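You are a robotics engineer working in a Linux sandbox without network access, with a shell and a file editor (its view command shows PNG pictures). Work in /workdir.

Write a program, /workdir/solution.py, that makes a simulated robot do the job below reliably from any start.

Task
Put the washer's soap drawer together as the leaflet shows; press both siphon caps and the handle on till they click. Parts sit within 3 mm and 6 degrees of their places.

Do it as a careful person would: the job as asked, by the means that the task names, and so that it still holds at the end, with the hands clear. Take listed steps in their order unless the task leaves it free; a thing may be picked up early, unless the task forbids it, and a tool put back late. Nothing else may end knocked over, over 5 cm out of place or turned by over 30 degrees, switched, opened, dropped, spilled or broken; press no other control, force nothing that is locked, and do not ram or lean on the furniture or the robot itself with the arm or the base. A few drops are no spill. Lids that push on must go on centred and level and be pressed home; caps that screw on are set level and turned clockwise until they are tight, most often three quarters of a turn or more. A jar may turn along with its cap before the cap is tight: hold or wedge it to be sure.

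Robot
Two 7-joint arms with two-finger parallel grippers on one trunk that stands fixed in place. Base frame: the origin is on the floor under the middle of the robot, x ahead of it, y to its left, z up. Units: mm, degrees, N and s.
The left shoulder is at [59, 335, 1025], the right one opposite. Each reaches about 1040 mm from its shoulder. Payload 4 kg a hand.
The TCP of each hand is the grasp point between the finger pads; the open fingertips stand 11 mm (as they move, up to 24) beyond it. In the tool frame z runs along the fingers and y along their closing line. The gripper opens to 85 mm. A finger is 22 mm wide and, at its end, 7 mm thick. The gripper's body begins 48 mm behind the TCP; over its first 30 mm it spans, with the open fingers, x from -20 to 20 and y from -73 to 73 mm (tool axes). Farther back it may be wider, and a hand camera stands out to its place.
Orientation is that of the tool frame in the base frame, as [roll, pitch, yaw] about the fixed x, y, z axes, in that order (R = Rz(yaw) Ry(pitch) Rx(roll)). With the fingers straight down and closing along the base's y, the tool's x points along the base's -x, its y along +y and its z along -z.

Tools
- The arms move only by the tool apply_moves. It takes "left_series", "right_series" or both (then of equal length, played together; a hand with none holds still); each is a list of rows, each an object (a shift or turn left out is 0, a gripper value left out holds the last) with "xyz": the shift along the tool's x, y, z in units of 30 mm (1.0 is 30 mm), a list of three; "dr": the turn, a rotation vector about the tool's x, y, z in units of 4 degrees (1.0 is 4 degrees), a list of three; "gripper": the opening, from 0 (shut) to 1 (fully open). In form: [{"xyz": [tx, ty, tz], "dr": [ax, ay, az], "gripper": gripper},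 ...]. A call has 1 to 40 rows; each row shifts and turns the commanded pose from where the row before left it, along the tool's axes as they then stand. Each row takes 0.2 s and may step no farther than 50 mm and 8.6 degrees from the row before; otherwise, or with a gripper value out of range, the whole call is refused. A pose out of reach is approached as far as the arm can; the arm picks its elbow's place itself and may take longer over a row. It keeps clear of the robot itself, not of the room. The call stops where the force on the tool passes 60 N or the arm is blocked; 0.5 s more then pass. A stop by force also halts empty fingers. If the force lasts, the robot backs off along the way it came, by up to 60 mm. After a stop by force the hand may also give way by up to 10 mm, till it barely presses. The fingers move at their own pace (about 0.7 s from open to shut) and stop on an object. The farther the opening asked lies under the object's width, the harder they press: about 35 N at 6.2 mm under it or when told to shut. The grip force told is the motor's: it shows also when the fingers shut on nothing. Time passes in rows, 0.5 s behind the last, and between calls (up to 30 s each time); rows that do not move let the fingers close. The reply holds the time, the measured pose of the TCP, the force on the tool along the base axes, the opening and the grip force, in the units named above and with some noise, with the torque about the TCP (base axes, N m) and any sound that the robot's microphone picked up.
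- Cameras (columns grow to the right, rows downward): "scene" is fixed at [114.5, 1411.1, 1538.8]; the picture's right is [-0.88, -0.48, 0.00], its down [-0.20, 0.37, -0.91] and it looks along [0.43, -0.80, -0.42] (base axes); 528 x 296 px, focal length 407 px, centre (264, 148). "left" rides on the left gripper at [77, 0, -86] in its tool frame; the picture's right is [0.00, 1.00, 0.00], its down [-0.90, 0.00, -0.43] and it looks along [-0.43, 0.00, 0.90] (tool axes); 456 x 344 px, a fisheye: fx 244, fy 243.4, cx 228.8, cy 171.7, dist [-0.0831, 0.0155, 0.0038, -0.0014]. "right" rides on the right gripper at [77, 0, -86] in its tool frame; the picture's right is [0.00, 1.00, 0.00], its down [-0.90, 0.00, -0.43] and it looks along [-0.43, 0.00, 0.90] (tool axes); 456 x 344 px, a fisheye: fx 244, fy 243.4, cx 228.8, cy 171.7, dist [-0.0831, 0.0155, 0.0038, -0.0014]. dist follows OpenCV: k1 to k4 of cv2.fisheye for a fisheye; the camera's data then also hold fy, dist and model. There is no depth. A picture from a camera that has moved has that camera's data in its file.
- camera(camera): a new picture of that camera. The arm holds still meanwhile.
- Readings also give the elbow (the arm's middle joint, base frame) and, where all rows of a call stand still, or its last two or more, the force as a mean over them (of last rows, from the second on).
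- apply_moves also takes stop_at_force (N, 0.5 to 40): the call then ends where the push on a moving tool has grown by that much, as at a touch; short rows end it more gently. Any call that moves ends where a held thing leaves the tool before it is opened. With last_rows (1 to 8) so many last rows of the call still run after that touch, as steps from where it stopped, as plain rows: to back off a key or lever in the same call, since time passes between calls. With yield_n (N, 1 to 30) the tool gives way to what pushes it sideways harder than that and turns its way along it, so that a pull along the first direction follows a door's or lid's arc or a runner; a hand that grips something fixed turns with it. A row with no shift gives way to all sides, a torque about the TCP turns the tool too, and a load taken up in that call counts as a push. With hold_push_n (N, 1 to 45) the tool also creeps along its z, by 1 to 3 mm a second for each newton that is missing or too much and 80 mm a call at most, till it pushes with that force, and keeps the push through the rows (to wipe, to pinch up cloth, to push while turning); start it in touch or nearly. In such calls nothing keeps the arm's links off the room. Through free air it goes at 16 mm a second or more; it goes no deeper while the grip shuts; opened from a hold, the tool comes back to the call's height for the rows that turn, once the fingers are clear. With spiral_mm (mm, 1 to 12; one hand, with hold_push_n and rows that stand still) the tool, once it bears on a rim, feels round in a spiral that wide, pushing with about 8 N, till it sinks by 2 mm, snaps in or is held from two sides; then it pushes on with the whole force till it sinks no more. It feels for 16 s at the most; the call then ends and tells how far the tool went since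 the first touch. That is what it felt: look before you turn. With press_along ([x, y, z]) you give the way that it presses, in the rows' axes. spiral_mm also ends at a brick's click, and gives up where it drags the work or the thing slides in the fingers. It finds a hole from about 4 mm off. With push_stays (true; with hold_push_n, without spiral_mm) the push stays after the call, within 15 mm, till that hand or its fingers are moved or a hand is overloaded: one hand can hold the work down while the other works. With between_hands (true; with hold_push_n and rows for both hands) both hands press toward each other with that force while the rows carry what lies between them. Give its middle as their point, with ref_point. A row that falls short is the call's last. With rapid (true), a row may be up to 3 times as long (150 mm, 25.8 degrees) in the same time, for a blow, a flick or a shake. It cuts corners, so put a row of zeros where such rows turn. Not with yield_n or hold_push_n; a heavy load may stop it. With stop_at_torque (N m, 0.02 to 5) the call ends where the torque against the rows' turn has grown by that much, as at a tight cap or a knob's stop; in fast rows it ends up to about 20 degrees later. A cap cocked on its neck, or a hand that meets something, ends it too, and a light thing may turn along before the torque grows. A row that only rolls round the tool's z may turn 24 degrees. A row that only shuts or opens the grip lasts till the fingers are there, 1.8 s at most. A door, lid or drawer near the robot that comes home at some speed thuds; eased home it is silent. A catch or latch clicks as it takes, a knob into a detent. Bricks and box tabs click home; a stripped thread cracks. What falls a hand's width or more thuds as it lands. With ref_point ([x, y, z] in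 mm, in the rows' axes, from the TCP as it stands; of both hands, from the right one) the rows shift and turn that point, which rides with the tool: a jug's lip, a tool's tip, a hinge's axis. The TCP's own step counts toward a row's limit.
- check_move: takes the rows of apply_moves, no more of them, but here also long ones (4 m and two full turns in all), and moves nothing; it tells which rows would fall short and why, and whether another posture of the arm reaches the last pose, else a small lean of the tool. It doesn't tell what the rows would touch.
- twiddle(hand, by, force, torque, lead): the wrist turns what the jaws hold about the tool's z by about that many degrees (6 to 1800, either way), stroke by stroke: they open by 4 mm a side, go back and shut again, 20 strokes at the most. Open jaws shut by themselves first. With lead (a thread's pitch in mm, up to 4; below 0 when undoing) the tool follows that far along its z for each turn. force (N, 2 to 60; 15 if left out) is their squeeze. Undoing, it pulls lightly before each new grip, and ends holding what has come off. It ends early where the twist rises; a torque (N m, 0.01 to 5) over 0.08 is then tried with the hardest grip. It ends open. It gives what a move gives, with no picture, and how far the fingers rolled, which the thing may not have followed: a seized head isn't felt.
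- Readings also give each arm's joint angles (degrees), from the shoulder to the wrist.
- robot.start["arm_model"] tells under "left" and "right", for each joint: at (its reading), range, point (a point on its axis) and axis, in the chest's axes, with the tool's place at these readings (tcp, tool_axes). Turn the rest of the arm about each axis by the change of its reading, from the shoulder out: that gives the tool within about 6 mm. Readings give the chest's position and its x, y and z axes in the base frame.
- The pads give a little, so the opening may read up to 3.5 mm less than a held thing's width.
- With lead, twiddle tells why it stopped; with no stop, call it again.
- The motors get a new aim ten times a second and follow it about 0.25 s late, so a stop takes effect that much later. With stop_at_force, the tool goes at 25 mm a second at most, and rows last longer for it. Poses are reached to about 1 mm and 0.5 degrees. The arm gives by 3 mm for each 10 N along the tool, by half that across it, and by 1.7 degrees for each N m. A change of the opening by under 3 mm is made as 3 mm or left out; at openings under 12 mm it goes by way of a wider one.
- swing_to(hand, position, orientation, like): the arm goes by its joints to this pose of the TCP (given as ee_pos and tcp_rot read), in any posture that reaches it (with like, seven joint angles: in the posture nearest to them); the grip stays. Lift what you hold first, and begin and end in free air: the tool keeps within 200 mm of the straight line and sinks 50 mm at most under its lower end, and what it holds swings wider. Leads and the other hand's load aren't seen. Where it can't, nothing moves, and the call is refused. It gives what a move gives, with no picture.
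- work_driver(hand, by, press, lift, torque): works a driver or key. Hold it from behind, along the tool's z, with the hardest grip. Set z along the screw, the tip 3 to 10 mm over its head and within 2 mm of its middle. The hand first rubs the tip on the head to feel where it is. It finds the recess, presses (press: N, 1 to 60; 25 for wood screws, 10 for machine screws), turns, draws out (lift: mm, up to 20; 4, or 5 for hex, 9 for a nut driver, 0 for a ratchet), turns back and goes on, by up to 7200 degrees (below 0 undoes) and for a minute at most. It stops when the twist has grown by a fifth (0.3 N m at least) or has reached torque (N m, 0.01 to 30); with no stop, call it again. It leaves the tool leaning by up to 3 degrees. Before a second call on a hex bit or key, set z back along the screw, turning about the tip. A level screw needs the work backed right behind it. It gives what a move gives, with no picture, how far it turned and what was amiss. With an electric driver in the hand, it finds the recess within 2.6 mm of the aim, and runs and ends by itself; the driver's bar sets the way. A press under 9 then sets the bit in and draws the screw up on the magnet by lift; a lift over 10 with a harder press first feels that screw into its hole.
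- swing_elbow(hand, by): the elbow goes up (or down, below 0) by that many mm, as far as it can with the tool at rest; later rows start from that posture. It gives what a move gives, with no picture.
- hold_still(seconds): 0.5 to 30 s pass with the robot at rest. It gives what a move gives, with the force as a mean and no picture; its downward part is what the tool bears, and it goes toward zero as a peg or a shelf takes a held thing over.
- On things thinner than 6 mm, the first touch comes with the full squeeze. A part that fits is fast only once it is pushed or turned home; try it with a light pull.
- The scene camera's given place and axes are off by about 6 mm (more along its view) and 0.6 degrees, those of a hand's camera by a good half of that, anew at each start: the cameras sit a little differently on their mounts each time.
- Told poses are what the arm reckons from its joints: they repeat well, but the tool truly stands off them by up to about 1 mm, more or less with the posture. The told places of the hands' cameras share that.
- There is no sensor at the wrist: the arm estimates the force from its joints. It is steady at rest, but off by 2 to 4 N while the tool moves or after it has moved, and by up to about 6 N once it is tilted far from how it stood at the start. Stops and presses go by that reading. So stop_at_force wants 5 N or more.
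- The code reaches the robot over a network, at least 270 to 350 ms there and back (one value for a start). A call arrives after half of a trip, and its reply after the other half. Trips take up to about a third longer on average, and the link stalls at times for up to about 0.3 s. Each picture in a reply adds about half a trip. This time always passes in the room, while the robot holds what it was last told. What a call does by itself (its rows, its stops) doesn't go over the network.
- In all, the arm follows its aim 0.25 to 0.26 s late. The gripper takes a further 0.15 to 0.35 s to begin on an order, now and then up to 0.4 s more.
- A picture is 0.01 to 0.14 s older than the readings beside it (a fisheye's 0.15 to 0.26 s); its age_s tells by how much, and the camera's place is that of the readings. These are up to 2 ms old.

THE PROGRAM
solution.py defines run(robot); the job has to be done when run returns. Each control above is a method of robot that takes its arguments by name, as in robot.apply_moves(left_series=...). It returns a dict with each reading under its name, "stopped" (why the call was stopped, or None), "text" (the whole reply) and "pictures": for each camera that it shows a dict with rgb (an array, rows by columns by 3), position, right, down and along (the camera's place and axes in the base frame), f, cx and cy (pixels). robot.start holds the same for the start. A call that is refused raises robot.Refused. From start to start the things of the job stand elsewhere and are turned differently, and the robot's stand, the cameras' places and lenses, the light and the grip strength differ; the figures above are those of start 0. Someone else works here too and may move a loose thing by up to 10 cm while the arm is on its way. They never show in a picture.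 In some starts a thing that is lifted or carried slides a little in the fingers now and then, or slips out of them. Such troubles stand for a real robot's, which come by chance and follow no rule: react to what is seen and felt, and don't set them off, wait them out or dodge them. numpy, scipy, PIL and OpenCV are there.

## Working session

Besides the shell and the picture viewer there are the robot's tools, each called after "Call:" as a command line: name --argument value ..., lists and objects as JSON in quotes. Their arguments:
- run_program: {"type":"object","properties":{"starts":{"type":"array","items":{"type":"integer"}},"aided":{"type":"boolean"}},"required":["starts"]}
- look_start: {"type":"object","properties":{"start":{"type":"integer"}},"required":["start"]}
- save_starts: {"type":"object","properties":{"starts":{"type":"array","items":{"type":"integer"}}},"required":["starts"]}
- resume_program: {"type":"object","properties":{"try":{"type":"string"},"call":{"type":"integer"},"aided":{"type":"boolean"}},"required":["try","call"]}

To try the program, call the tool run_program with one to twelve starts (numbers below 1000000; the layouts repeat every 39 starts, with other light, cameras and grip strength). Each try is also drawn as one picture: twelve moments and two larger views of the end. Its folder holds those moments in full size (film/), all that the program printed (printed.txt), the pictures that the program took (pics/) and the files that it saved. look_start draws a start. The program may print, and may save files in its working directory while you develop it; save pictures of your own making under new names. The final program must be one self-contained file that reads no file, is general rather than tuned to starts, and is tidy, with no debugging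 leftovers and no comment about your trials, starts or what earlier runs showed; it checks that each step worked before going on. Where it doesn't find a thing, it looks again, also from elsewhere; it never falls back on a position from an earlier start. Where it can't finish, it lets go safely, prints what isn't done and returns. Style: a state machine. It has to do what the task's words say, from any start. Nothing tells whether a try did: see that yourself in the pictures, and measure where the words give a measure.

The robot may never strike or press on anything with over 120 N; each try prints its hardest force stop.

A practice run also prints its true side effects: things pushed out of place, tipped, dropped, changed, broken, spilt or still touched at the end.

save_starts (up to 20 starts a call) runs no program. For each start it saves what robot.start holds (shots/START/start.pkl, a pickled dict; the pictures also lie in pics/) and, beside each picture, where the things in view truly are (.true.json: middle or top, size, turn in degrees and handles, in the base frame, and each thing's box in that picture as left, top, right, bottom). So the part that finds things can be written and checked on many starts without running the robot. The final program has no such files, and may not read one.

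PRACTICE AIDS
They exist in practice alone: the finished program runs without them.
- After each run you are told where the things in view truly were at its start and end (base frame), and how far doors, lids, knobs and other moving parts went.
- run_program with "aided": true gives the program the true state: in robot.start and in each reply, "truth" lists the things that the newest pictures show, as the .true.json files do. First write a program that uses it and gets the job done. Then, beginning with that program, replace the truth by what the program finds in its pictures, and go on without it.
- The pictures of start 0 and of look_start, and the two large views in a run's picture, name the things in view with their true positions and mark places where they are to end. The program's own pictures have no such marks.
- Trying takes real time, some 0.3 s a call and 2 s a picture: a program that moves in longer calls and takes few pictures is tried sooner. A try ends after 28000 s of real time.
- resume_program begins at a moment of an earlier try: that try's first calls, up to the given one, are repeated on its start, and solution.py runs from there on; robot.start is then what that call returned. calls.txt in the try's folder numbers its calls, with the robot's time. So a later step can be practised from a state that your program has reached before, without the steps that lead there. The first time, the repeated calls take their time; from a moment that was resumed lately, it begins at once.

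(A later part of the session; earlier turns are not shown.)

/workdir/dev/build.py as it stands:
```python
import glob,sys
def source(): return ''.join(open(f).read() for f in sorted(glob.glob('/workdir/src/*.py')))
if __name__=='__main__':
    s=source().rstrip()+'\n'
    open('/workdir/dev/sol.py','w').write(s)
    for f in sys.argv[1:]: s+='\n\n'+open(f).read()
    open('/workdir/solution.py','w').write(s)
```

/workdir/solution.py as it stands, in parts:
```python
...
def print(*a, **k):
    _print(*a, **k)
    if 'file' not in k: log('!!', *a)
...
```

Call:
run_program --starts '[225,264,303,232,236,247,242,258]' --aided true

```text
start 225: the program ran to its end; ended at 1297 s after 536 calls; force stops 0; side effects: none; picture: runs/064_start225/film.png
truly, at the start (base frame, mm): long divider middle [528.0, -70.0, 785.0], turned -90.0 degrees; short divider middle [713.0, -260.0, 784.0], turned -90.0 degrees; gel flap middle [713.0, -340.0, 784.0], turned -90.0 degrees; sieve middle [613.0, -260.0, 784.0], turned -90.0 degrees; short divider middle [613.0, -340.0, 784.0], turned -90.0 degrees; softener cover middle [547.0, 149.0, 763.0], turned -47.0 degrees; front panel middle [678.0, 250.0, 790.0], turned 180.0 degrees; siphon cap middle [799.0, -277.0, 751.0], turned 50.0 degrees; siphon cap middle [532.0, -368.0, 761.0], turned 57.0 degrees; drawer handle middle [536.0, 300.0, 756.0], turned -57.0 degrees; soap drawer job board middle [628.0, -50.0, 752.0], turned -90.0 degrees; soap drawer shell middle [683.0, -66.0, 778.0], turned -90.0 degrees
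truly, at the end (base frame, mm): long divider middle [684.0, -71.0, 789.0], turned -90.0 degrees; short divider middle [650.0, -51.0, 788.0], turned -90.0 degrees; gel flap middle [717.0, -31.0, 788.0], turned -90.0 degrees; sieve middle [717.0, -156.0, 788.0], turned -91.0 degrees; short divider middle [649.0, -121.0, 788.0], turned -90.0 degrees; softener cover middle [650.0, -1.0, 813.0], turned -90.0 degrees; front panel middle [685.0, 58.0, 790.0], turned 180.0 degrees; siphon cap middle [650.0, -86.0, 775.0], turned 114.0 degrees; siphon cap middle [650.0, -21.0, 775.0], turned -137.0 degrees; drawer handle middle [685.0, 77.0, 795.0], turned 180.0 degrees
reach: the siphon cap is not where it was
The drawer is put together.

start 264: the program ran to its end; ended at 1184 s after 510 calls; force stops 0; side effects: none; picture: runs/064_start264/film.png
truly, at the start (base frame, mm): long divider middle [528.0, -70.0, 785.0], turned -90.0 degrees; short divider middle [713.0, -260.0, 784.0], turned -90.0 degrees; gel flap middle [713.0, -340.0, 784.0], turned -90.0 degrees; sieve middle [613.0, -260.0, 784.0], turned -90.0 degrees; short divider middle [613.0, -340.0, 784.0], turned -90.0 degrees; softener cover middle [547.0, 149.0, 763.0], turned -47.0 degrees; front panel middle [678.0, 250.0, 790.0], turned 180.0 degrees; siphon cap middle [799.0, -277.0, 751.0], turned 50.0 degrees; siphon cap middle [532.0, -368.0, 761.0], turned 57.0 degrees; drawer handle middle [536.0, 300.0, 756.0], turned -57.0 degrees; soap drawer shell middle [683.0, -66.0, 778.0], turned -90.0 degrees; soap drawer job board middle [628.0, -50.0, 752.0], turned -90.0 degrees; soap drawer leaflet middle [884.0, -46.0, 873.0], turned -90.0 degrees
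truly, at the end (base frame, mm): long divider middle [684.0, -71.0, 789.0], turned -90.0 degrees; short divider middle [650.0, -51.0, 788.0], turned -90.0 degrees; gel flap middle [718.0, -31.0, 788.0], turned -90.0 degrees; sieve middle [718.0, -156.0, 788.0], turned -90.0 degrees; short divider middle [650.0, -121.0, 788.0], turned -90.0 degrees; softener cover middle [650.0, -1.0, 813.0], turned -90.0 degrees; front panel middle [685.0, 58.0, 790.0], turned -180.0 degrees; siphon cap middle [650.0, -86.0, 775.0], turned -31.0 degrees; siphon cap middle [650.0, -21.0, 775.0], turned 133.0 degrees; drawer handle middle [685.0, 76.0, 795.0], turned -180.0 degrees
The drawer is put together.

start 303: the program ran to its end; ended at 1262 s after 524 calls; force stops 0; side effects: none; picture: runs/064_start303/film.png
truly, at the start (base frame, mm): long divider middle [528.0, -70.0, 785.0], turned -90.0 degrees; short divider middle [713.0, -260.0, 784.0], turned -90.0 degrees; gel flap middle [713.0, -340.0, 784.0], turned -90.0 degrees; sieve middle [613.0, -260.0, 784.0], turned -90.0 degrees; short divider middle [613.0, -340.0, 784.0], turned -90.0 degrees; softener cover middle [547.0, 149.0, 763.0], turned -47.0 degrees; front panel middle [678.0, 250.0, 790.0], turned 180.0 degrees; siphon cap middle [799.0, -277.0, 751.0], turned 50.0 degrees; siphon cap middle [532.0, -368.0, 761.0], turned 57.0 degrees; drawer handle middle [536.0, 300.0, 756.0], turned -57.0 degrees; soap drawer job board middle [628.0, -50.0, 752.0], turned -90.0 degrees; soap drawer shell middle [683.0, -66.0, 778.0], turned -90.0 degrees; soap drawer leaflet middle [884.0, -46.0, 873.0], turned -90.0 degrees
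truly, at the end (base frame, mm): long divider middle [684.0, -71.0, 789.0], turned -90.0 degrees; short divider middle [650.0, -51.0, 788.0], turned -91.0 degrees; gel flap middle [718.0, -31.0, 788.0], turned -90.0 degrees; sieve middle [717.0, -156.0, 788.0], turned -91.0 degrees; short divider middle [650.0, -121.0, 788.0], turned -90.0 degrees; softener cover middle [650.0, -1.0, 813.0], turned -90.0 degrees; front panel middle [684.0, 58.0, 790.0], turned 180.0 degrees; siphon cap middle [650.0, -21.0, 775.0], turned -96.0 degrees; siphon cap middle [650.0, -86.0, 775.0], turned 26.0 degrees; drawer handle middle [684.0, 76.0, 795.0], turned 180.0 degrees
reach: the siphon cap is not where it was
The drawer is put together.

start 232: the program ran to its end; ended at 1281 s after 513 calls; force stops 0; side effects: none; picture: runs/064_start232/film.png
truly, at the start (base frame, mm): long divider middle [378.0, 30.0, 785.0], turned -90.0 degrees; short divider middle [563.0, -160.0, 784.0], turned -90.0 degrees; gel flap middle [563.0, -240.0, 784.0], turned -90.0 degrees; sieve middle [463.0, -160.0, 784.0], turned -90.0 degrees; short divider middle [463.0, -240.0, 784.0], turned -90.0 degrees; softener cover middle [370.0, 333.0, 763.0], turned 104.0 degrees; front panel middle [528.0, 350.0, 790.0], turned 180.0 degrees; siphon cap middle [540.0, -273.0, 761.0], turned -155.0 degrees; siphon cap middle [425.0, 27.0, 761.0], turned 64.0 degrees; drawer handle middle [426.0, 189.0, 758.0], turned -78.0 degrees; soap drawer shell middle [533.0, 34.0, 778.0], turned -90.0 degrees; soap drawer job board middle [478.0, 50.0, 752.0], turned -90.0 degrees; soap drawer leaflet middle [738.0, 38.0, 873.0], turned -89.0 degrees
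truly, at the end (base frame, mm): long divider middle [534.0, 29.0, 789.0], turned -90.0 degrees; short divider middle [499.0, 49.0, 788.0], turned 90.0 degrees; gel flap middle [567.0, 69.0, 788.0], turned 90.0 degrees; sieve middle [567.0, -56.0, 788.0], turned -90.0 degrees; short divider middle [499.0, -21.0, 788.0], turned 90.0 degrees; softener cover middle [500.0, 99.0, 813.0], turned -90.0 degrees; front panel middle [533.0, 158.0, 790.0], turned 180.0 degrees; siphon cap middle [499.0, 14.0, 775.0], turned 48.0 degrees; siphon cap middle [499.0, 79.0, 775.0], turned -12.0 degrees; drawer handle middle [533.0, 176.0, 795.0], turned 180.0 degrees
The drawer is put together.

start 236: the program ran to its end; ended at 1122 s after 473 calls; force stops 0; side effects: none; picture: runs/064_start236/film.png
truly, at the start (base frame, mm): long divider middle [528.0, -70.0, 785.0], turned -90.0 degrees; short divider middle [713.0, -260.0, 784.0], turned -90.0 degrees; gel flap middle [713.0, -340.0, 784.0], turned -90.0 degrees; sieve middle [613.0, -260.0, 784.0], turned -90.0 degrees; short divider middle [613.0, -340.0, 784.0], turned -90.0 degrees; softener cover middle [533.0, 176.0, 763.0], turned -90.0 degrees; front panel middle [678.0, 250.0, 790.0], turned 180.0 degrees; siphon cap middle [560.0, -289.0, 761.0], turned -13.0 degrees; siphon cap middle [498.0, -422.0, 751.0], turned -52.0 degrees; drawer handle middle [729.0, 304.0, 753.0], turned -13.0 degrees; soap drawer shell middle [683.0, -66.0, 778.0], turned -90.0 degrees; soap drawer job board middle [628.0, -50.0, 752.0], turned -90.0 degrees
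truly, at the end (base frame, mm): long divider middle [683.0, -71.0, 789.0], turned -90.0 degrees; short divider middle [649.0, -51.0, 788.0], turned -90.0 degrees; gel flap middle [717.0, -31.0, 788.0], turned -90.0 degrees; sieve middle [717.0, -156.0, 788.0], turned -91.0 degrees; short divider middle [649.0, -121.0, 788.0], turned -90.0 degrees; softener cover middle [650.0, -1.0, 813.0], turned -90.0 degrees; front panel middle [683.0, 58.0, 790.0], turned 180.0 degrees; siphon cap middle [649.0, -86.0, 775.0], turned 104.0 degrees; siphon cap middle [649.0, -21.0, 775.0], turned -30.0 degrees; drawer handle middle [683.0, 76.0, 795.0], turned 180.0 degrees
The drawer is put together.

start 247: the program ran to its end; ended at 1267 s after 515 calls; force stops 0; side effects: none; picture: runs/064_start247/film.png
truly, at the start (base frame, mm): long divider middle [428.0, -20.0, 785.0], turned -90.0 degrees; short divider middle [613.0, -210.0, 784.0], turned -90.0 degrees; gel flap middle [613.0, -290.0, 784.0], turned -90.0 degrees; sieve middle [513.0, -210.0, 784.0], turned -90.0 degrees; short divider middle [513.0, -290.0, 784.0], turned -90.0 degrees; softener cover middle [453.0, 210.0, 763.0], turned -179.0 degrees; front panel middle [578.0, 300.0, 790.0], turned 180.0 degrees; siphon cap middle [398.0, -332.0, 761.0], turned -41.0 degrees; siphon cap middle [485.0, -85.0, 761.0], turned -33.0 degrees; drawer handle middle [588.0, 210.0, 770.0], turned 0.0 degrees; soap drawer shell middle [583.0, -16.0, 778.0], turned -90.0 degrees; soap drawer job board middle [528.0, 0.0, 752.0], turned -90.0 degrees; soap drawer leaflet middle [785.0, 0.0, 873.0], turned -90.0 degrees
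truly, at the end (base frame, mm): long divider middle [584.0, -21.0, 789.0], turned -90.0 degrees; short divider middle [550.0, -1.0, 788.0], turned -90.0 degrees; gel flap middle [618.0, 18.0, 788.0], turned -90.0 degrees; sieve middle [618.0, -106.0, 788.0], turned -90.0 degrees; short divider middle [550.0, -71.0, 788.0], turned -90.0 degrees; softener cover middle [550.0, 49.0, 813.0], turned -90.0 degrees; front panel middle [584.0, 108.0, 790.0], turned -180.0 degrees; siphon cap middle [550.0, 29.0, 775.0], turned -53.0 degrees; siphon cap middle [550.0, -36.0, 775.0], turned -163.0 degrees; drawer handle middle [584.0, 126.0, 795.0], turned -180.0 degrees
The drawer is put together.

start 242: the program ran to its end; ended at 1246 s after 502 calls; force stops 0; side effects: none; picture: runs/064_start242/film.png
truly, at the start (base frame, mm): long divider middle [528.0, 30.0, 785.0], turned -90.0 degrees; short divider middle [713.0, -160.0, 784.0], turned -90.0 degrees; gel flap middle [713.0, -240.0, 784.0], turned -90.0 degrees; sieve middle [613.0, -160.0, 784.0], turned -90.0 degrees; short divider middle [613.0, -240.0, 784.0], turned -90.0 degrees; softener cover middle [555.0, 223.0, 763.0], turned 4.0 degrees; front panel middle [678.0, 350.0, 790.0], turned 180.0 degrees; siphon cap middle [591.0, -281.0, 761.0], turned 134.0 degrees; siphon cap middle [649.0, -210.0, 761.0], turned 18.0 degrees; drawer handle middle [588.0, 299.0, 758.0], turned -13.0 degrees; soap drawer job board middle [628.0, 50.0, 752.0], turned -90.0 degrees; soap drawer shell middle [683.0, 34.0, 778.0], turned -90.0 degrees; soap drawer leaflet middle [882.0, 29.0, 873.0], turned -89.0 degrees
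truly, at the end (base frame, mm): long divider middle [684.0, 29.0, 789.0], turned -90.0 degrees; short divider middle [649.0, 49.0, 788.0], turned -90.0 degrees; gel flap middle [718.0, 69.0, 788.0], turned -90.0 degrees; sieve middle [717.0, -56.0, 788.0], turned -91.0 degrees; short divider middle [649.0, -21.0, 788.0], turned -90.0 degrees; softener cover middle [650.0, 99.0, 813.0], turned -90.0 degrees; front panel middle [685.0, 158.0, 790.0], turned 180.0 degrees; siphon cap middle [650.0, 14.0, 775.0], turned 162.0 degrees; siphon cap middle [650.0, 79.0, 775.0], turned -148.0 degrees; drawer handle middle [685.0, 177.0, 795.0], turned 180.0 degrees
The drawer is put together.

start 258: the program ran to its end; ended at 1114 s after 454 calls; force stops 0; side effects: none; picture: runs/064_start258/film.png
truly, at the start (base frame, mm): long divider middle [428.0, 30.0, 785.0], turned -90.0 degrees; short divider middle [613.0, -160.0, 784.0], turned -90.0 degrees; gel flap middle [613.0, -240.0, 784.0], turned -90.0 degrees; sieve middle [513.0, -160.0, 784.0], turned -90.0 degrees; short divider middle [513.0, -240.0, 784.0], turned -90.0 degrees; softener cover middle [413.0, 279.0, 763.0], turned -84.0 degrees; front panel middle [578.0, 350.0, 790.0], turned 180.0 degrees; siphon cap middle [466.0, 116.0, 761.0], turned 37.0 degrees; siphon cap middle [454.0, -184.0, 761.0], turned 34.0 degrees; drawer handle middle [516.0, 226.0, 758.0], turned -83.0 degrees; soap drawer shell middle [583.0, 34.0, 778.0], turned -90.0 degrees; soap drawer job board middle [528.0, 50.0, 752.0], turned -90.0 degrees; soap drawer leaflet middle [790.0, -5.0, 873.0], turned -90.0 degrees
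truly, at the end (base frame, mm): long divider middle [583.0, 29.0, 789.0], turned -90.0 degrees; short divider middle [549.0, 49.0, 788.0], turned -90.0 degrees; gel flap middle [617.0, 70.0, 788.0], turned 90.0 degrees; sieve middle [618.0, -55.0, 788.0], turned -90.0 degrees; short divider middle [549.0, -21.0, 788.0], turned -89.0 degrees; softener cover middle [549.0, 98.0, 813.0], turned -90.0 degrees; front panel middle [583.0, 158.0, 790.0], turned -180.0 degrees; siphon cap middle [549.0, 14.0, 775.0], turned 73.0 degrees; siphon cap middle [549.0, 79.0, 775.0], turned -21.0 degrees; drawer handle middle [582.0, 177.0, 795.0], turned -180.0 degrees
The drawer is put together.
```

```bash
cd /workdir; grep -c "== feel_for_slot" runs/064_*/log.txt; grep -A12 "rib error" runs/064_start236/log.txt | grep -v "short\|head pan" | cut -c1-150 | head -70; for s in 225 303 264; do echo; echo $s; sed -n '1,/== fit/p' runs/064_start$s/log.txt | grep -v "^   call\|bore" | cut -c1-170 | sed -n '14,60p'; done
```

```text
runs/064_start225/log.txt:2
runs/064_start232/log.txt:1
runs/064_start236/log.txt:0
runs/064_start242/log.txt:1
runs/064_start247/log.txt:0
runs/064_start258/log.txt:0
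runs/064_start264/log.txt:0
runs/064_start303/log.txt:0
  rib error -1.3
== fit [long divider] t=541 cpu=102 views=39 call=229
   call r 3  F [-2.0, 1.0, 0.0] open 4.0 40.4 [2.8, 0.1, 63.3, 0.1, -2.8, 0.1] 
   call r 20 {'stop_at_force': 12} F [-3.0, 1.0, 2.0] open 4.0 40.3 [0.1, 0.3, 43.6, 0.1, -0.3, -0.1] 
   call r 17 {'stop_at_force': 14} F [-4.0, 2.0, 5.0] open 4.0 39.6 [0.2, 0.2, 1.2, 0.0, -0.1, 0.0] 
== release [long divider] t=554 cpu=102 views=39 call=232
== check [long divider] t=561 cpu=102 views=39 call=236
  gauge long divider 0.88 moved [0.3, -0.5, 0.6, -0.2, 0.0, -0.0] to place [0.3, -0.5, 0.6, -0.2, 0.0, 0.0] shell [0.1, 0.0, -0.1, 0.0, -0.0, -0.0] [0
== done [long divider] t=561 cpu=104 views=41 call=238
== choose_part [long divider] t=561 cpu=104 views=41 call=238
--
  rib error 1.8
   call r 3  F [-1.0, 1.0, 1.0] open 4.0 39.8 [3.7, 0.0, 64.2, 0.1, -8.2, -0.2] 
   call r 3  F [-2.0, 1.0, 1.0] open 4.0 39.7 [1.7, 0.4, 63.1, -0.1, -7.8, -0.2] 
   call r 23 {'stop_at_force': 12} F [-2.0, 0.0, 2.0] open 4.0 39.7 [-0.4, 0.0, 44.5, -0.2, 0.1, 0.3] 
   call r 17 {'stop_at_force': 14} F [-2.0, -2.0, 5.0] open 4.0 40.6 [-0.0, 0.0, 1.1, -0.2, 0.1, 0.3] 
--
  rib error -1.8
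   call r 3  F [-2.0, 1.0, 1.0] open 4.0 39.7 [2.6, -0.8, 63.3, -0.3, -7.9, 0.0] 
   call r 23 {'stop_at_force': 12} F [-2.0, 2.0, 1.0] open 4.0 40.0 [-0.4, -0.1, 43.6, 0.2, 0.3, 0.2] 
   call r 17 {'stop_at_force': 14} F [-2.0, 2.0, 5.0] open 4.0 39.7 [-0.0, 0.3, 0.6, -0.1, 0.2, 0.1] 
== find [sieve] t=699 cpu=117 views=53 call=298
  spot sieve True [-15.2, -210.2, 34.4] [0.0, -0.0, -1.0] [0.8] [-0.2, -0.4, 0.0] [53]
== size_up [sieve] t=720 cpu=120 views=54 call=304
--
  rib error 1.0
== fit [sieve] t=752 cpu=125 views=57 call=320
   call r 3  F [-2.0, 1.0, 1.0] open 4.0 40.3 [-1.2, -0.4, 64.1, 0.2, 7.6, -0.3] 
   call r 3  F [-1.0, 1.0, 0.0] open 4.0 39.9 [-2.0, -0.8, 62.8, -0.2, 8.2, 0.1] 
   call r 23 {'stop_at_force': 12} F [-1.0, 1.0, 1.0] open 4.0 39.8 [-0.1, -0.8, 44.4, -0.1, 0.1, -0.0] 
   call r 17 {'stop_at_force': 14} F [-2.0, -0.0, 3.0] open 4.0 40.1 [0.0, -0.6, 0.5, -0.1, 0.2, -0.1] 
== release [sieve] t=768 cpu=125 views=57 call=324
== check [sieve] t=776 cpu=125 views=57 call=328
  gauge sieve 0.7 moved [-0.8, 0.5, 0.7, 0.1, -0.1, 0.1] to place [-0.9, 0.2, 0.6, 0.1, -0.1, 0.1] shell [0.1, 0.2, 0.1, -0.0, 0.0, -0.0] [-0.0, 0.1, 
== done [sieve] t=776 cpu=127 views=59 call=330
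== choose_part [sieve] t=776 cpu=127 views=59 call=330
== find [gel flap] t=776 cpu=127 views=59 call=330
  spot gel flap True [84.9, -290.1, 35.2] [0.0, -0.0, -1.0] [0.98] [-0.2, -0.3, 0.8] [59]
--
  rib error 1.3
== fit [gel flap] t=822 cpu=133 views=63 call=350
   call r 3  F [-1.0, 0.0, 1.0] open 4.0 40.2 [-0.4, 0.1, 61.5, 0.1, 8.0, -0.4] 
   call r 3  F [-1.0, 0.0, 1.0] open 4.0 39.8 [-2.0, -0.6, 63.3, -0.5, 7.8, 0.1] 
   call r 23 {'stop_at_force': 12} F [-1.0, 0.0, 1.0] open 4.0 39.8 [-0.3, -0.5, 44.5, -0.2, -0.1, 0.1] 
   call r 17 {'stop_at_force': 14} F [-1.0, 0.0, 4.0] open 4.0 40.0 [-0.3, -1.0, 0.5, -0.2, -0.1, 0.1] 
== release [gel flap] t=838 cpu=133 views=63 call=354
== check [gel flap] t=846 cpu=133 views=63 call=358
  gauge gel flap 0.9 moved [-0.7, -0.9, 0.1, -0.6, -0.1, 0.6] to place [-0.7, -0.9, 0.2, -0.6, -0.1, 0.6] shell [0.0, 0.0, -0.0, -0.0, -0.0, -0.0] [0.
== done [gel flap] t=846 cpu=136 views=65 call=360
== choose_part [gel flap] t=846 cpu=136 views=65 call=360
== find [softener cover] t=846 cpu=136 views=65 call=360
  spot softener cover True [-94.4, 226.4, 13.1] [0.0, -0.0, -1.0] [0.72] [0.9, 0.3, -0.2] [65, 66]

225
== choose_part [] t=94 cpu=56 views=12 call=38
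== find [siphon cap] t=94 cpu=56 views=12 call=38
  spot siphon cap True [-97.2, -317.6, 10.9] [0.0, 1.0, -0.0] [0.84] [-1.6, 0.0, -0.7] [12, 13]
== size_up [siphon cap] t=134 cpu=58 views=14 call=44
== choose_grip [siphon cap] t=134 cpu=58 views=14 call=44
  plan left shift w 22.0 tilts [45.0, 45.0] slack [9.0, 24.0] room [8.0, 8.0] to [-58.0, 100.0, 0.0]
== reach [siphon cap] t=134 cpu=59 views=14 call=44
  reach [0.84] [0.2, -0.2, -0.4, -0.2, -0.1, 0.0] [-1.1, -0.1, -0.5]
== take [siphon cap] t=152 cpu=60 views=15 call=51
== set_down [siphon cap] t=163 cpu=60 views=15 call=56
== choose_part [siphon cap] t=187 cpu=60 views=15 call=66
== find [siphon cap] t=187 cpu=60 views=15 call=66
  spot siphon cap True [-58.3, 100.2, 18.9] [0.0, 0.0, -1.0] [0.91] [0.3, -0.2, -0.7] [15, 16]
== size_up [siphon cap] t=201 cpu=63 views=17 call=73
== choose_grip [siphon cap] t=201 cpu=63 views=17 call=73
  plan right final w 22.0 tilts [0.0, 0.0] slack [40.0, 25.0] room [8.0, 6.8] to [21.0, 30.0, 6.0]
== reach [siphon cap] t=201 cpu=64 views=17 call=73
!! reach: the siphon cap is not where it was
== recover [siphon cap] t=219 cpu=65 views=18 call=80
== choose_part [siphon cap] t=224 cpu=65 views=18 call=82
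== find [siphon cap] t=224 cpu=65 views=18 call=82
  spot siphon cap False [-58.3, 100.2, 18.9]  [0.0] [-13.7, 56.8, -0.7] [18, 19]
== look_round [siphon cap] t=235 cpu=67 views=20 call=88
  spot siphon cap True [-44.9, 43.1, 19.2] [0.0, 0.01, -1.0] [0.0, 0.86, 0.86, 0.85, 0.85, 0.85, 0.84] [-0.3, -0.3, -0.5] [18, 19, 20, 21]
== choose_part [siphon cap] t=272 cpu=79 views=23 call=103
== find [siphon cap] t=272 cpu=79 views=23 call=103
  spot long divider True [-100.2, -20.2, 36.1] [0.0, -0.01, -1.0] [0.85] [-0.7, -0.7, 0.5] [23, 24]
  spot siphon cap True [-45.0, 43.3, 19.1] [-0.0, 0.0, -1.0] [0.83] [-0.5, -0.1, -0.5] [23, 24]
== size_up [siphon cap] t=296 cpu=82 views=25 call=109
== choose_grip [siphon cap] t=296 cpu=82 views=25 call=109
  plan right final w 22.0 tilts [0.0, 0.0] slack [40.0, 25.0] room [8.0, 6.8] to [21.0, 30.0, 6.0]
== reach [siphon cap] t=296 cpu=83 views=25 call=109
  reach [0.8] [0.0, -0.1, -0.0, -0.1, 0.0, 0.0] [-0.4, -0.1, -0.5]
== take [siphon cap] t=312 cpu=84 views=26 call=115
== aim [siphon cap] t=322 cpu=84 views=26 call=120
  gauge siphon cap 0.54 moved [1.3, -1.1, -2.5, -0.1, 0.9, 0.0] to place [1.5, -1.4, 34.0, -0.5, 1.0, -0.1] shell [0.1, 0.0, 0.1, -0.0, -0.0, 0.0] [2.6, -1.7, -3.8] [26, 
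== fit [siphon cap] t=338 cpu=92 views=28 call=126

303
== choose_part [] t=87 cpu=61 views=12 call=39
== find [siphon cap] t=87 cpu=61 views=12 call=39
  spot siphon cap True [171.5, -226.5, 1.9] [-0.0, 1.0, -0.01] [0.9] [-0.6, -0.1, 0.4] [12, 13]
== size_up [siphon cap] t=140 cpu=63 views=14 call=48
== choose_grip [siphon cap] t=140 cpu=63 views=14 call=48
  plan right shift w 0 tilts [15.0, 15.0] slack [29.0, 1.0] room [3.6, 3.5] to [213.0, -247.0, 2.0]
== shove [siphon cap] t=140 cpu=70 views=14 call=48
== choose_part [siphon cap] t=178 cpu=70 views=14 call=59
== find [siphon cap] t=178 cpu=70 views=14 call=59
  spot siphon cap True [228.2, -253.9, 1.1] [-0.0, 1.0, -0.01] [0.95] [0.1, -0.6, -0.4] [14, 15]
== size_up [siphon cap] t=190 cpu=73 views=16 call=65
== choose_grip [siphon cap] t=190 cpu=73 views=16 call=65
  plan right shift w 43.90896534380864 tilts [20.0, 20.0] slack [9.0, 32.0] room [3.7, 8.0] to [-42.0, -159.0, 11.0]
== reach [siphon cap] t=190 cpu=77 views=16 call=65
  reach [0.94] [-0.1, -0.0, -0.1, -0.0, -0.1, 0.0] [0.1, -0.4, -0.3]
== take [siphon cap] t=213 cpu=78 views=17 call=70
== set_down [siphon cap] t=224 cpu=78 views=17 call=75
== choose_part [siphon cap] t=248 cpu=78 views=17 call=85
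== find [siphon cap] t=248 cpu=78 views=17 call=85
  spot siphon cap True [-59.1, -150.2, 11.0] [0.0, 1.0, -0.01] [0.89] [-1.0, -0.3, -0.4] [17, 18]
== size_up [siphon cap] t=261 cpu=81 views=19 call=91
== choose_grip [siphon cap] t=261 cpu=81 views=19 call=91
  plan right shift w 22.0 tilts [29.0, 60.0] slack [15.0, 7.0] room [7.1, 6.6] to [-17.0, 250.0, 0.0]
== reach [siphon cap] t=261 cpu=83 views=19 call=91
  reach [0.91] [0.2, -0.2, -0.2, -0.2, -0.0, 0.0] [-0.7, -0.2, -0.3]
== take [siphon cap] t=275 cpu=84 views=20 call=95
== set_down [siphon cap] t=284 cpu=84 views=20 call=99
== choose_part [siphon cap] t=307 cpu=84 views=20 call=108
== find [siphon cap] t=307 cpu=84 views=20 call=108
  spot siphon cap True [-17.1, 250.1, 19.0] [-0.0, 0.0, -1.0] [0.83] [-0.2, -0.1, -0.5] [20, 21]
== size_up [siphon cap] t=322 cpu=87 views=22 call=115
== choose_grip [siphon cap] t=322 cpu=87 views=22 call=115
  plan left final w 22.0 tilts [10.0, 10.0] slack [31.0, 29.0] room [8.0, 6.8] to [21.0, 30.0, 6.0]
== reach [siphon cap] t=322 cpu=88 views=22 call=115
  reach [0.8] [-0.0, 0.1, -0.1, 0.2, 0.0, -0.0] [-0.1, -0.1, -0.6]
== take [siphon cap] t=343 cpu=89 views=23 call=122
== aim [siphon cap] t=354 cpu=89 views=23 call=127
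  gauge siphon cap 0.73 moved [-0.2, -0.8, 1.2, 0.4, 0.1, -0.0] to place [0.1, -1.1, 38.1, 0.3, -0.1, 0.3] shell [0.0, 0.0, 0.0, 0.0, -0.0, -0.0] [-0.1, 0.4, -0.3] [23, 2
== fit [siphon cap] t=368 cpu=92 views=25 call=133

264
== choose_part [] t=88 cpu=64 views=12 call=38
== find [siphon cap] t=88 cpu=64 views=12 call=38
  spot siphon cap True [-97.1, -317.5, 10.9] [-0.0, 1.0, -0.0] [0.94] [-1.2, 0.2, -0.2] [12, 13]
== size_up [siphon cap] t=127 cpu=66 views=14 call=44
== choose_grip [siphon cap] t=127 cpu=66 views=14 call=44
  plan left shift w 22.0 tilts [45.0, 45.0] slack [9.0, 24.0] room [8.0, 8.0] to [-58.0, 100.0, 0.0]
== reach [siphon cap] t=127 cpu=67 views=14 call=44
  reach [0.86] [0.1, -0.1, -0.2, -0.2, -0.1, 0.0] [-1.0, 0.1, -0.2]
== take [siphon cap] t=142 cpu=68 views=15 call=51
== set_down [siphon cap] t=153 cpu=68 views=15 call=56
== choose_part [siphon cap] t=178 cpu=68 views=15 call=66
== find [siphon cap] t=178 cpu=68 views=15 call=66
  spot siphon cap True [-58.2, 99.4, 19.0] [0.01, -0.01, -1.0] [0.76] [-0.5, -0.9, -0.2] [15, 16]
== size_up [siphon cap] t=190 cpu=70 views=17 call=72
== choose_grip [siphon cap] t=190 cpu=70 views=17 call=72
  plan right final w 22.0 tilts [1.0, 0.0] slack [40.0, 25.0] room [8.0, 6.8] to [21.0, 30.0, 6.0]
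== reach [siphon cap] t=190 cpu=71 views=17 call=72
  reach [0.78] [0.0, -0.2, -0.0, -0.3, -0.1, -0.0] [-0.5, -0.8, -0.2]
== take [siphon cap] t=206 cpu=72 views=18 call=78
== aim [siphon cap] t=215 cpu=72 views=18 call=82
  gauge siphon cap 0.77 moved [-1.0, -0.1, -1.0, 0.8, 0.7, 0.0] to place [-1.5, 0.3, 36.4, 1.0, 0.8, 0.0] shell [0.0, -0.0, -0.1, -0.0, -0.0, -0.0] [-0.3, -1.1, -1.2] [18
== fit [siphon cap] t=225 cpu=74 views=20 call=88
```

```bash
cd /workdir; for s in 225 232 242; do echo; echo $s; grep -B8 -A12 "== feel_for_slot" runs/064_start$s/log.txt | grep -v "short left\|short right" | sed 's/head pan, tilt: \[[^]]*\]\( | \)\?//; s/the force on the tool changed by as much as was asked.*/FORCE/' | cut -c1-190; done
```

```text
225
  gauge short divider 0.91 moved [0.3, 0.1, 0.5, -0.4, -0.2, 0.3] to place [1.2, -0.3, 69.8, -0.2, -8.1, 0.5] shell [-0.0, -0.0, -0.0, -0.0, 0.0, 0.0] [0.1, -0.4, 0.5] [56, 57]
  rib error 1.8
== fit [short divider] t=766 cpu=140 views=58 call=309
   call r 3  F [0.0, 0.0, -0.0] open 4.1 37.0 [1.4, 0.3, 62.9, -0.2, -8.1, 0.5] 
   call r 3  F [1.0, -0.0, -2.0] open 4.1 37.3 [2.1, -0.4, 63.2, 0.1, -7.6, -0.3] 
   call r 23 {'stop_at_force': 12} F [-0.0, 0.0, 0.0] open 4.1 37.1 [-0.5, 0.3, 45.1, 0.2, 0.1, -0.3] 
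   call r 17 {'stop_at_force': 14} F [-0.0, -0.0, 0.0] open 4.1 36.9 [-0.3, 0.6, 45.1, 0.1, 0.2, -0.3] stopped in row 5 (right hand): FORCE
== feel_for_slot [short divider] t=779 cpu=140 views=58 call=313
   call r 19 {'stop_at_force': 12} F [2.0, 1.0, -0.0] open 4.1 37.0 [0.4, 0.5, 44.3, 0.2, 0.3, 0.2] stopped in row 6 (right hand): FORCE
   call r 19 {'stop_at_force': 12} F [-0.0, 0.0, 4.0] open 4.1 36.9 [-0.4, -1.8, 1.3, -0.4, -0.3, 0.2] 
== release [short divider] t=790 cpu=141 views=58 call=317
== check [short divider] t=798 cpu=141 views=58 call=321
  gauge short divider 0.94 moved [1.1, -1.0, 0.3, -0.7, -0.6, -0.2] to place [1.2, -0.9, 0.2, -0.7, -0.6, -0.2] shell [-0.0, -0.0, 0.0, -0.0, 0.0, -0.0] [-0.3, -0.9, -0.4] [58, 59]
== done [short divider] t=798 cpu=143 views=60 call=323
== choose_part [short divider] t=798 cpu=143 views=60 call=323
== find [short divider] t=798 cpu=143 views=60 call=323
  spot short divider True [-15.3, -289.4, 34.4] [0.0, -0.01, -1.0] [0.97] [-0.7, 0.1, -0.3] [60]
== size_up [short divider] t=814 cpu=146 views=61 call=328
== choose_grip [short divider] t=814 cpu=146 views=61 call=328
--
== aim [sieve] t=913 cpu=156 views=68 call=369
  gauge sieve 0.74 moved [0.4, -0.1, 0.3, -0.3, -0.3, 0.9] to place [-1.4, -0.1, 70.3, 0.0, 7.8, 0.8] shell [-0.1, -0.0, 0.0, 0.0, 0.0, -0.0] [0.2, -0.4, -0.1] [68, 69]
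  rib error 1.0
== fit [sieve] t=924 cpu=159 views=70 call=375
   call r 3  F [0.0, 0.0, -0.0] open 4.1 36.6 [-2.4, 0.4, 63.8, 0.1, 8.3, 0.3] 
   call r 23 {'stop_at_force': 12} F [-0.0, -0.0, -2.0] open 4.1 36.6 [0.3, 0.4, 45.1, 0.1, 0.2, 0.2] 
   call r 17 {'stop_at_force': 14} F [1.0, -1.0, -2.0] open 4.1 36.9 [1.1, 0.7, 43.5, 0.0, 0.1, 0.1] stopped in row 6 (right hand): FORCE
== feel_for_slot [sieve] t=936 cpu=159 views=70 call=378
   call r 18 {'stop_at_force': 12} F [2.0, -1.0, 1.0] open 4.1 36.9 [-0.1, 0.4, 0.2, 0.0, -0.2, 0.1] 
== release [sieve] t=942 cpu=159 views=70 call=380
== check [sieve] t=950 cpu=159 views=70 call=384
  gauge sieve 0.54 moved [4.3, 0.5, -0.2, 0.2, -4.6, 0.5] to place [4.3, 0.5, -0.2, 0.2, -4.6, 0.5] shell [-0.0, 0.0, 0.0, -0.0, -0.0, 0.0] [1.4, -0.5, -0.5] [70, 71]
== done [sieve] t=950 cpu=161 views=72 call=386
== choose_part [sieve] t=950 cpu=161 views=72 call=386
== find [gel flap] t=950 cpu=161 views=72 call=386
  spot gel flap True [84.9, -289.6, 34.4] [0.0, -0.01, -1.0] [0.99] [-0.5, -0.1, -0.2] [72]
== size_up [gel flap] t=964 cpu=162 views=73 call=391
== choose_grip [gel flap] t=964 cpu=162 views=73 call=391
  plan right final w 4 tilts [15.0, 15.0] slack [21.0, 33.0] room [8.0, 8.0] to [88.0, 20.0, 4.0]
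== reach [gel flap] t=964 cpu=162 views=73 call=391

232
  gauge gel flap 0.9 moved [-1.1, -0.7, -1.4, -0.4, -0.2, -0.3] to place [-4.0, -0.7, 66.6, -0.3, 8.1, -0.5] shell [0.0, -0.0, 0.0, -0.0, 0.0, 0.0] [0.2, -0.5, -0.1] [64, 65]
  rib error 1.3
== fit [gel flap] t=930 cpu=233 views=66 call=366
   call r 3  F [1.0, 2.0, 1.0] open 4.0 37.9 [-2.2, -0.1, 62.2, -0.3, 8.1, 0.0] 
   call r 3  F [1.0, 1.0, 1.0] open 4.0 38.1 [-2.1, 0.5, 63.8, 0.4, 7.9, 0.1] 
   call r 23 {'stop_at_force': 12} F [0.0, 1.0, 2.0] open 4.0 37.7 [0.5, 0.4, 45.2, 0.2, 0.2, 0.1] 
   call r 17 {'stop_at_force': 14} F [1.0, 0.0, 1.0] open 4.0 37.5 [0.8, 1.4, 44.4, 0.3, -0.1, 0.1] stopped in row 6 (right hand): FORCE
== feel_for_slot [gel flap] t=944 cpu=233 views=66 call=370
   call r 18 {'stop_at_force': 12} F [1.0, 0.0, 4.0] open 4.0 37.9 [-0.5, -0.4, 0.5, -0.1, -0.1, -0.1] 
== release [gel flap] t=950 cpu=233 views=66 call=372
== check [gel flap] t=958 cpu=233 views=66 call=376
  gauge gel flap 0.94 moved [-1.2, -0.8, 0.0, -0.8, 0.0, -0.6] to place [-1.2, -0.8, 0.0, -0.8, 0.0, -0.6] shell [0.0, -0.0, -0.0, -0.0, 0.0, -0.0] [-0.4, -0.9, -0.5] [66, 67]
== done [gel flap] t=958 cpu=236 views=68 call=378
== choose_part [gel flap] t=958 cpu=236 views=68 call=378
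== find [softener cover] t=958 cpu=236 views=68 call=378
  spot softener cover True [-107.8, 284.4, 13.0] [0.01, -0.0, -1.0] [0.89] [0.2, 1.5, -0.1] [68, 69]
== size_up [softener cover] t=984 cpu=239 views=70 call=386
== choose_grip [softener cover] t=984 cpu=239 views=70 call=386
  plan left final w 12 tilts [9.0, 10.0] slack [11.0, 21.0] room [8.0, 8.0] to [22.0, 50.0, 50.0]
== reach [softener cover] t=984 cpu=240 views=70 call=386

242
== aim [short divider] t=620 cpu=150 views=43 call=242
  gauge short divider 0.8 moved [0.6, -0.8, 0.2, -0.3, -0.5, 1.0] to place [3.7, -0.7, 69.2, -0.4, -8.8, 0.8] shell [-0.0, 0.0, 0.0, -0.0, 0.0, 0.0] [-0.8, -0.6, 0.7] [43, 44]
  rib error 1.8
== fit [short divider] t=630 cpu=153 views=45 call=248
   call r 3  F [-0.0, -0.0, -3.0] open 3.8 17.4 [2.9, 0.2, 63.3, 0.1, -8.3, -0.1] 
   call r 23 {'stop_at_force': 12} F [1.0, 1.0, 1.0] open 3.8 17.1 [0.9, 0.8, 44.8, -0.1, -0.2, 0.0] 
   call r 17 {'stop_at_force': 14} F [-0.0, 1.0, -1.0] open 3.8 17.4 [1.3, 1.4, 44.6, 0.1, -0.5, 0.1] stopped in row 6 (right hand): FORCE
== feel_for_slot [short divider] t=643 cpu=153 views=45 call=251
   call r 18 {'stop_at_force': 12} F [4.0, 0.0, -3.0] open 3.8 17.7 [2.8, -0.6, 42.5, -0.2, 0.1, -0.6] stopped in row 7 (right hand): FORCE
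   call r 18 {'stop_at_force': 12} F [2.0, -1.0, -0.0] open 3.8 17.2 [-1.9, -2.1, 1.3, -0.0, 0.1, 0.3] 
== release [short divider] t=653 cpu=153 views=45 call=255
== check [short divider] t=662 cpu=153 views=45 call=260
  gauge short divider 0.67 moved [4.5, 0.2, -1.4, 1.0, -4.8, 1.4] to place [4.6, 0.2, -1.4, 1.0, -4.8, 1.4] shell [-0.0, -0.0, 0.0, -0.0, 0.0, -0.0] [1.4, -0.4, -1.6] [45, 46]
== recheck [short divider] t=662 cpu=155 views=47 call=262
  gauge short divider 0.8 moved [0.0, -0.3, 0.3, 0.3, -0.2, -0.2] to place [0.0, -0.3, 0.3, 0.3, -0.2, -0.2] shell [-0.0, 0.0, -0.0, 0.0, 0.0, -0.0] [-0.3, -0.5, 0.1] [45, 46, 47, 48, 49]
== done [short divider] t=698 cpu=166 views=50 call=273
== choose_part [short divider] t=698 cpu=166 views=50 call=273
== find [short divider] t=698 cpu=166 views=50 call=273
```

```bash
cd /workdir/dev; python3 build.py; cd ..; python3 - <<'EOF'
import ast,re,collections
s=open('solution.py').read(); t=ast.parse(s)
names=collections.Counter(re.findall(r'[A-Za-z_]\w*',re.sub(r'""".*?"""','',s,flags=re.S)))
defs=[]
for n in ast.walk(t):
    if isinstance(n,(ast.FunctionDef,ast.ClassDef)): defs.append(n.name)
    if isinstance(n,ast.Name) and isinstance(n.ctx,ast.Store): defs.append(n.id)
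    if isinstance(n,ast.Attribute) and isinstance(n.ctx,ast.Store): defs.append(n.attr)
    if isinstance(n,ast.alias): defs.append(n.asname or n.name)
print('unused',[d for d in set(defs) if names[d]<2])
for f in ast.walk(t):
    if isinstance(f,ast.FunctionDef):
        st={n.id for n in ast.walk(f) if isinstance(n,ast.Name) and isinstance(n.ctx,ast.Store)}|{a.arg for a in f.args.args}
        ld={n.id for n in ast.walk(f) if isinstance(n,ast.Name) and isinstance(n.ctx,ast.Load)}
        u=st-ld-{'_','self'}
        if u: print(f.name,u)
print(len(s.splitlines()),max(map(len,s.splitlines())))
EOF
cp solution.py tmp/clean_065.py
```

```text
unused []
entry {'grown', 'eye'}
edges {'eye'}
narrowest {'grip'}
cramped {'arm'}
cramped {'arm'}
2396 137
```

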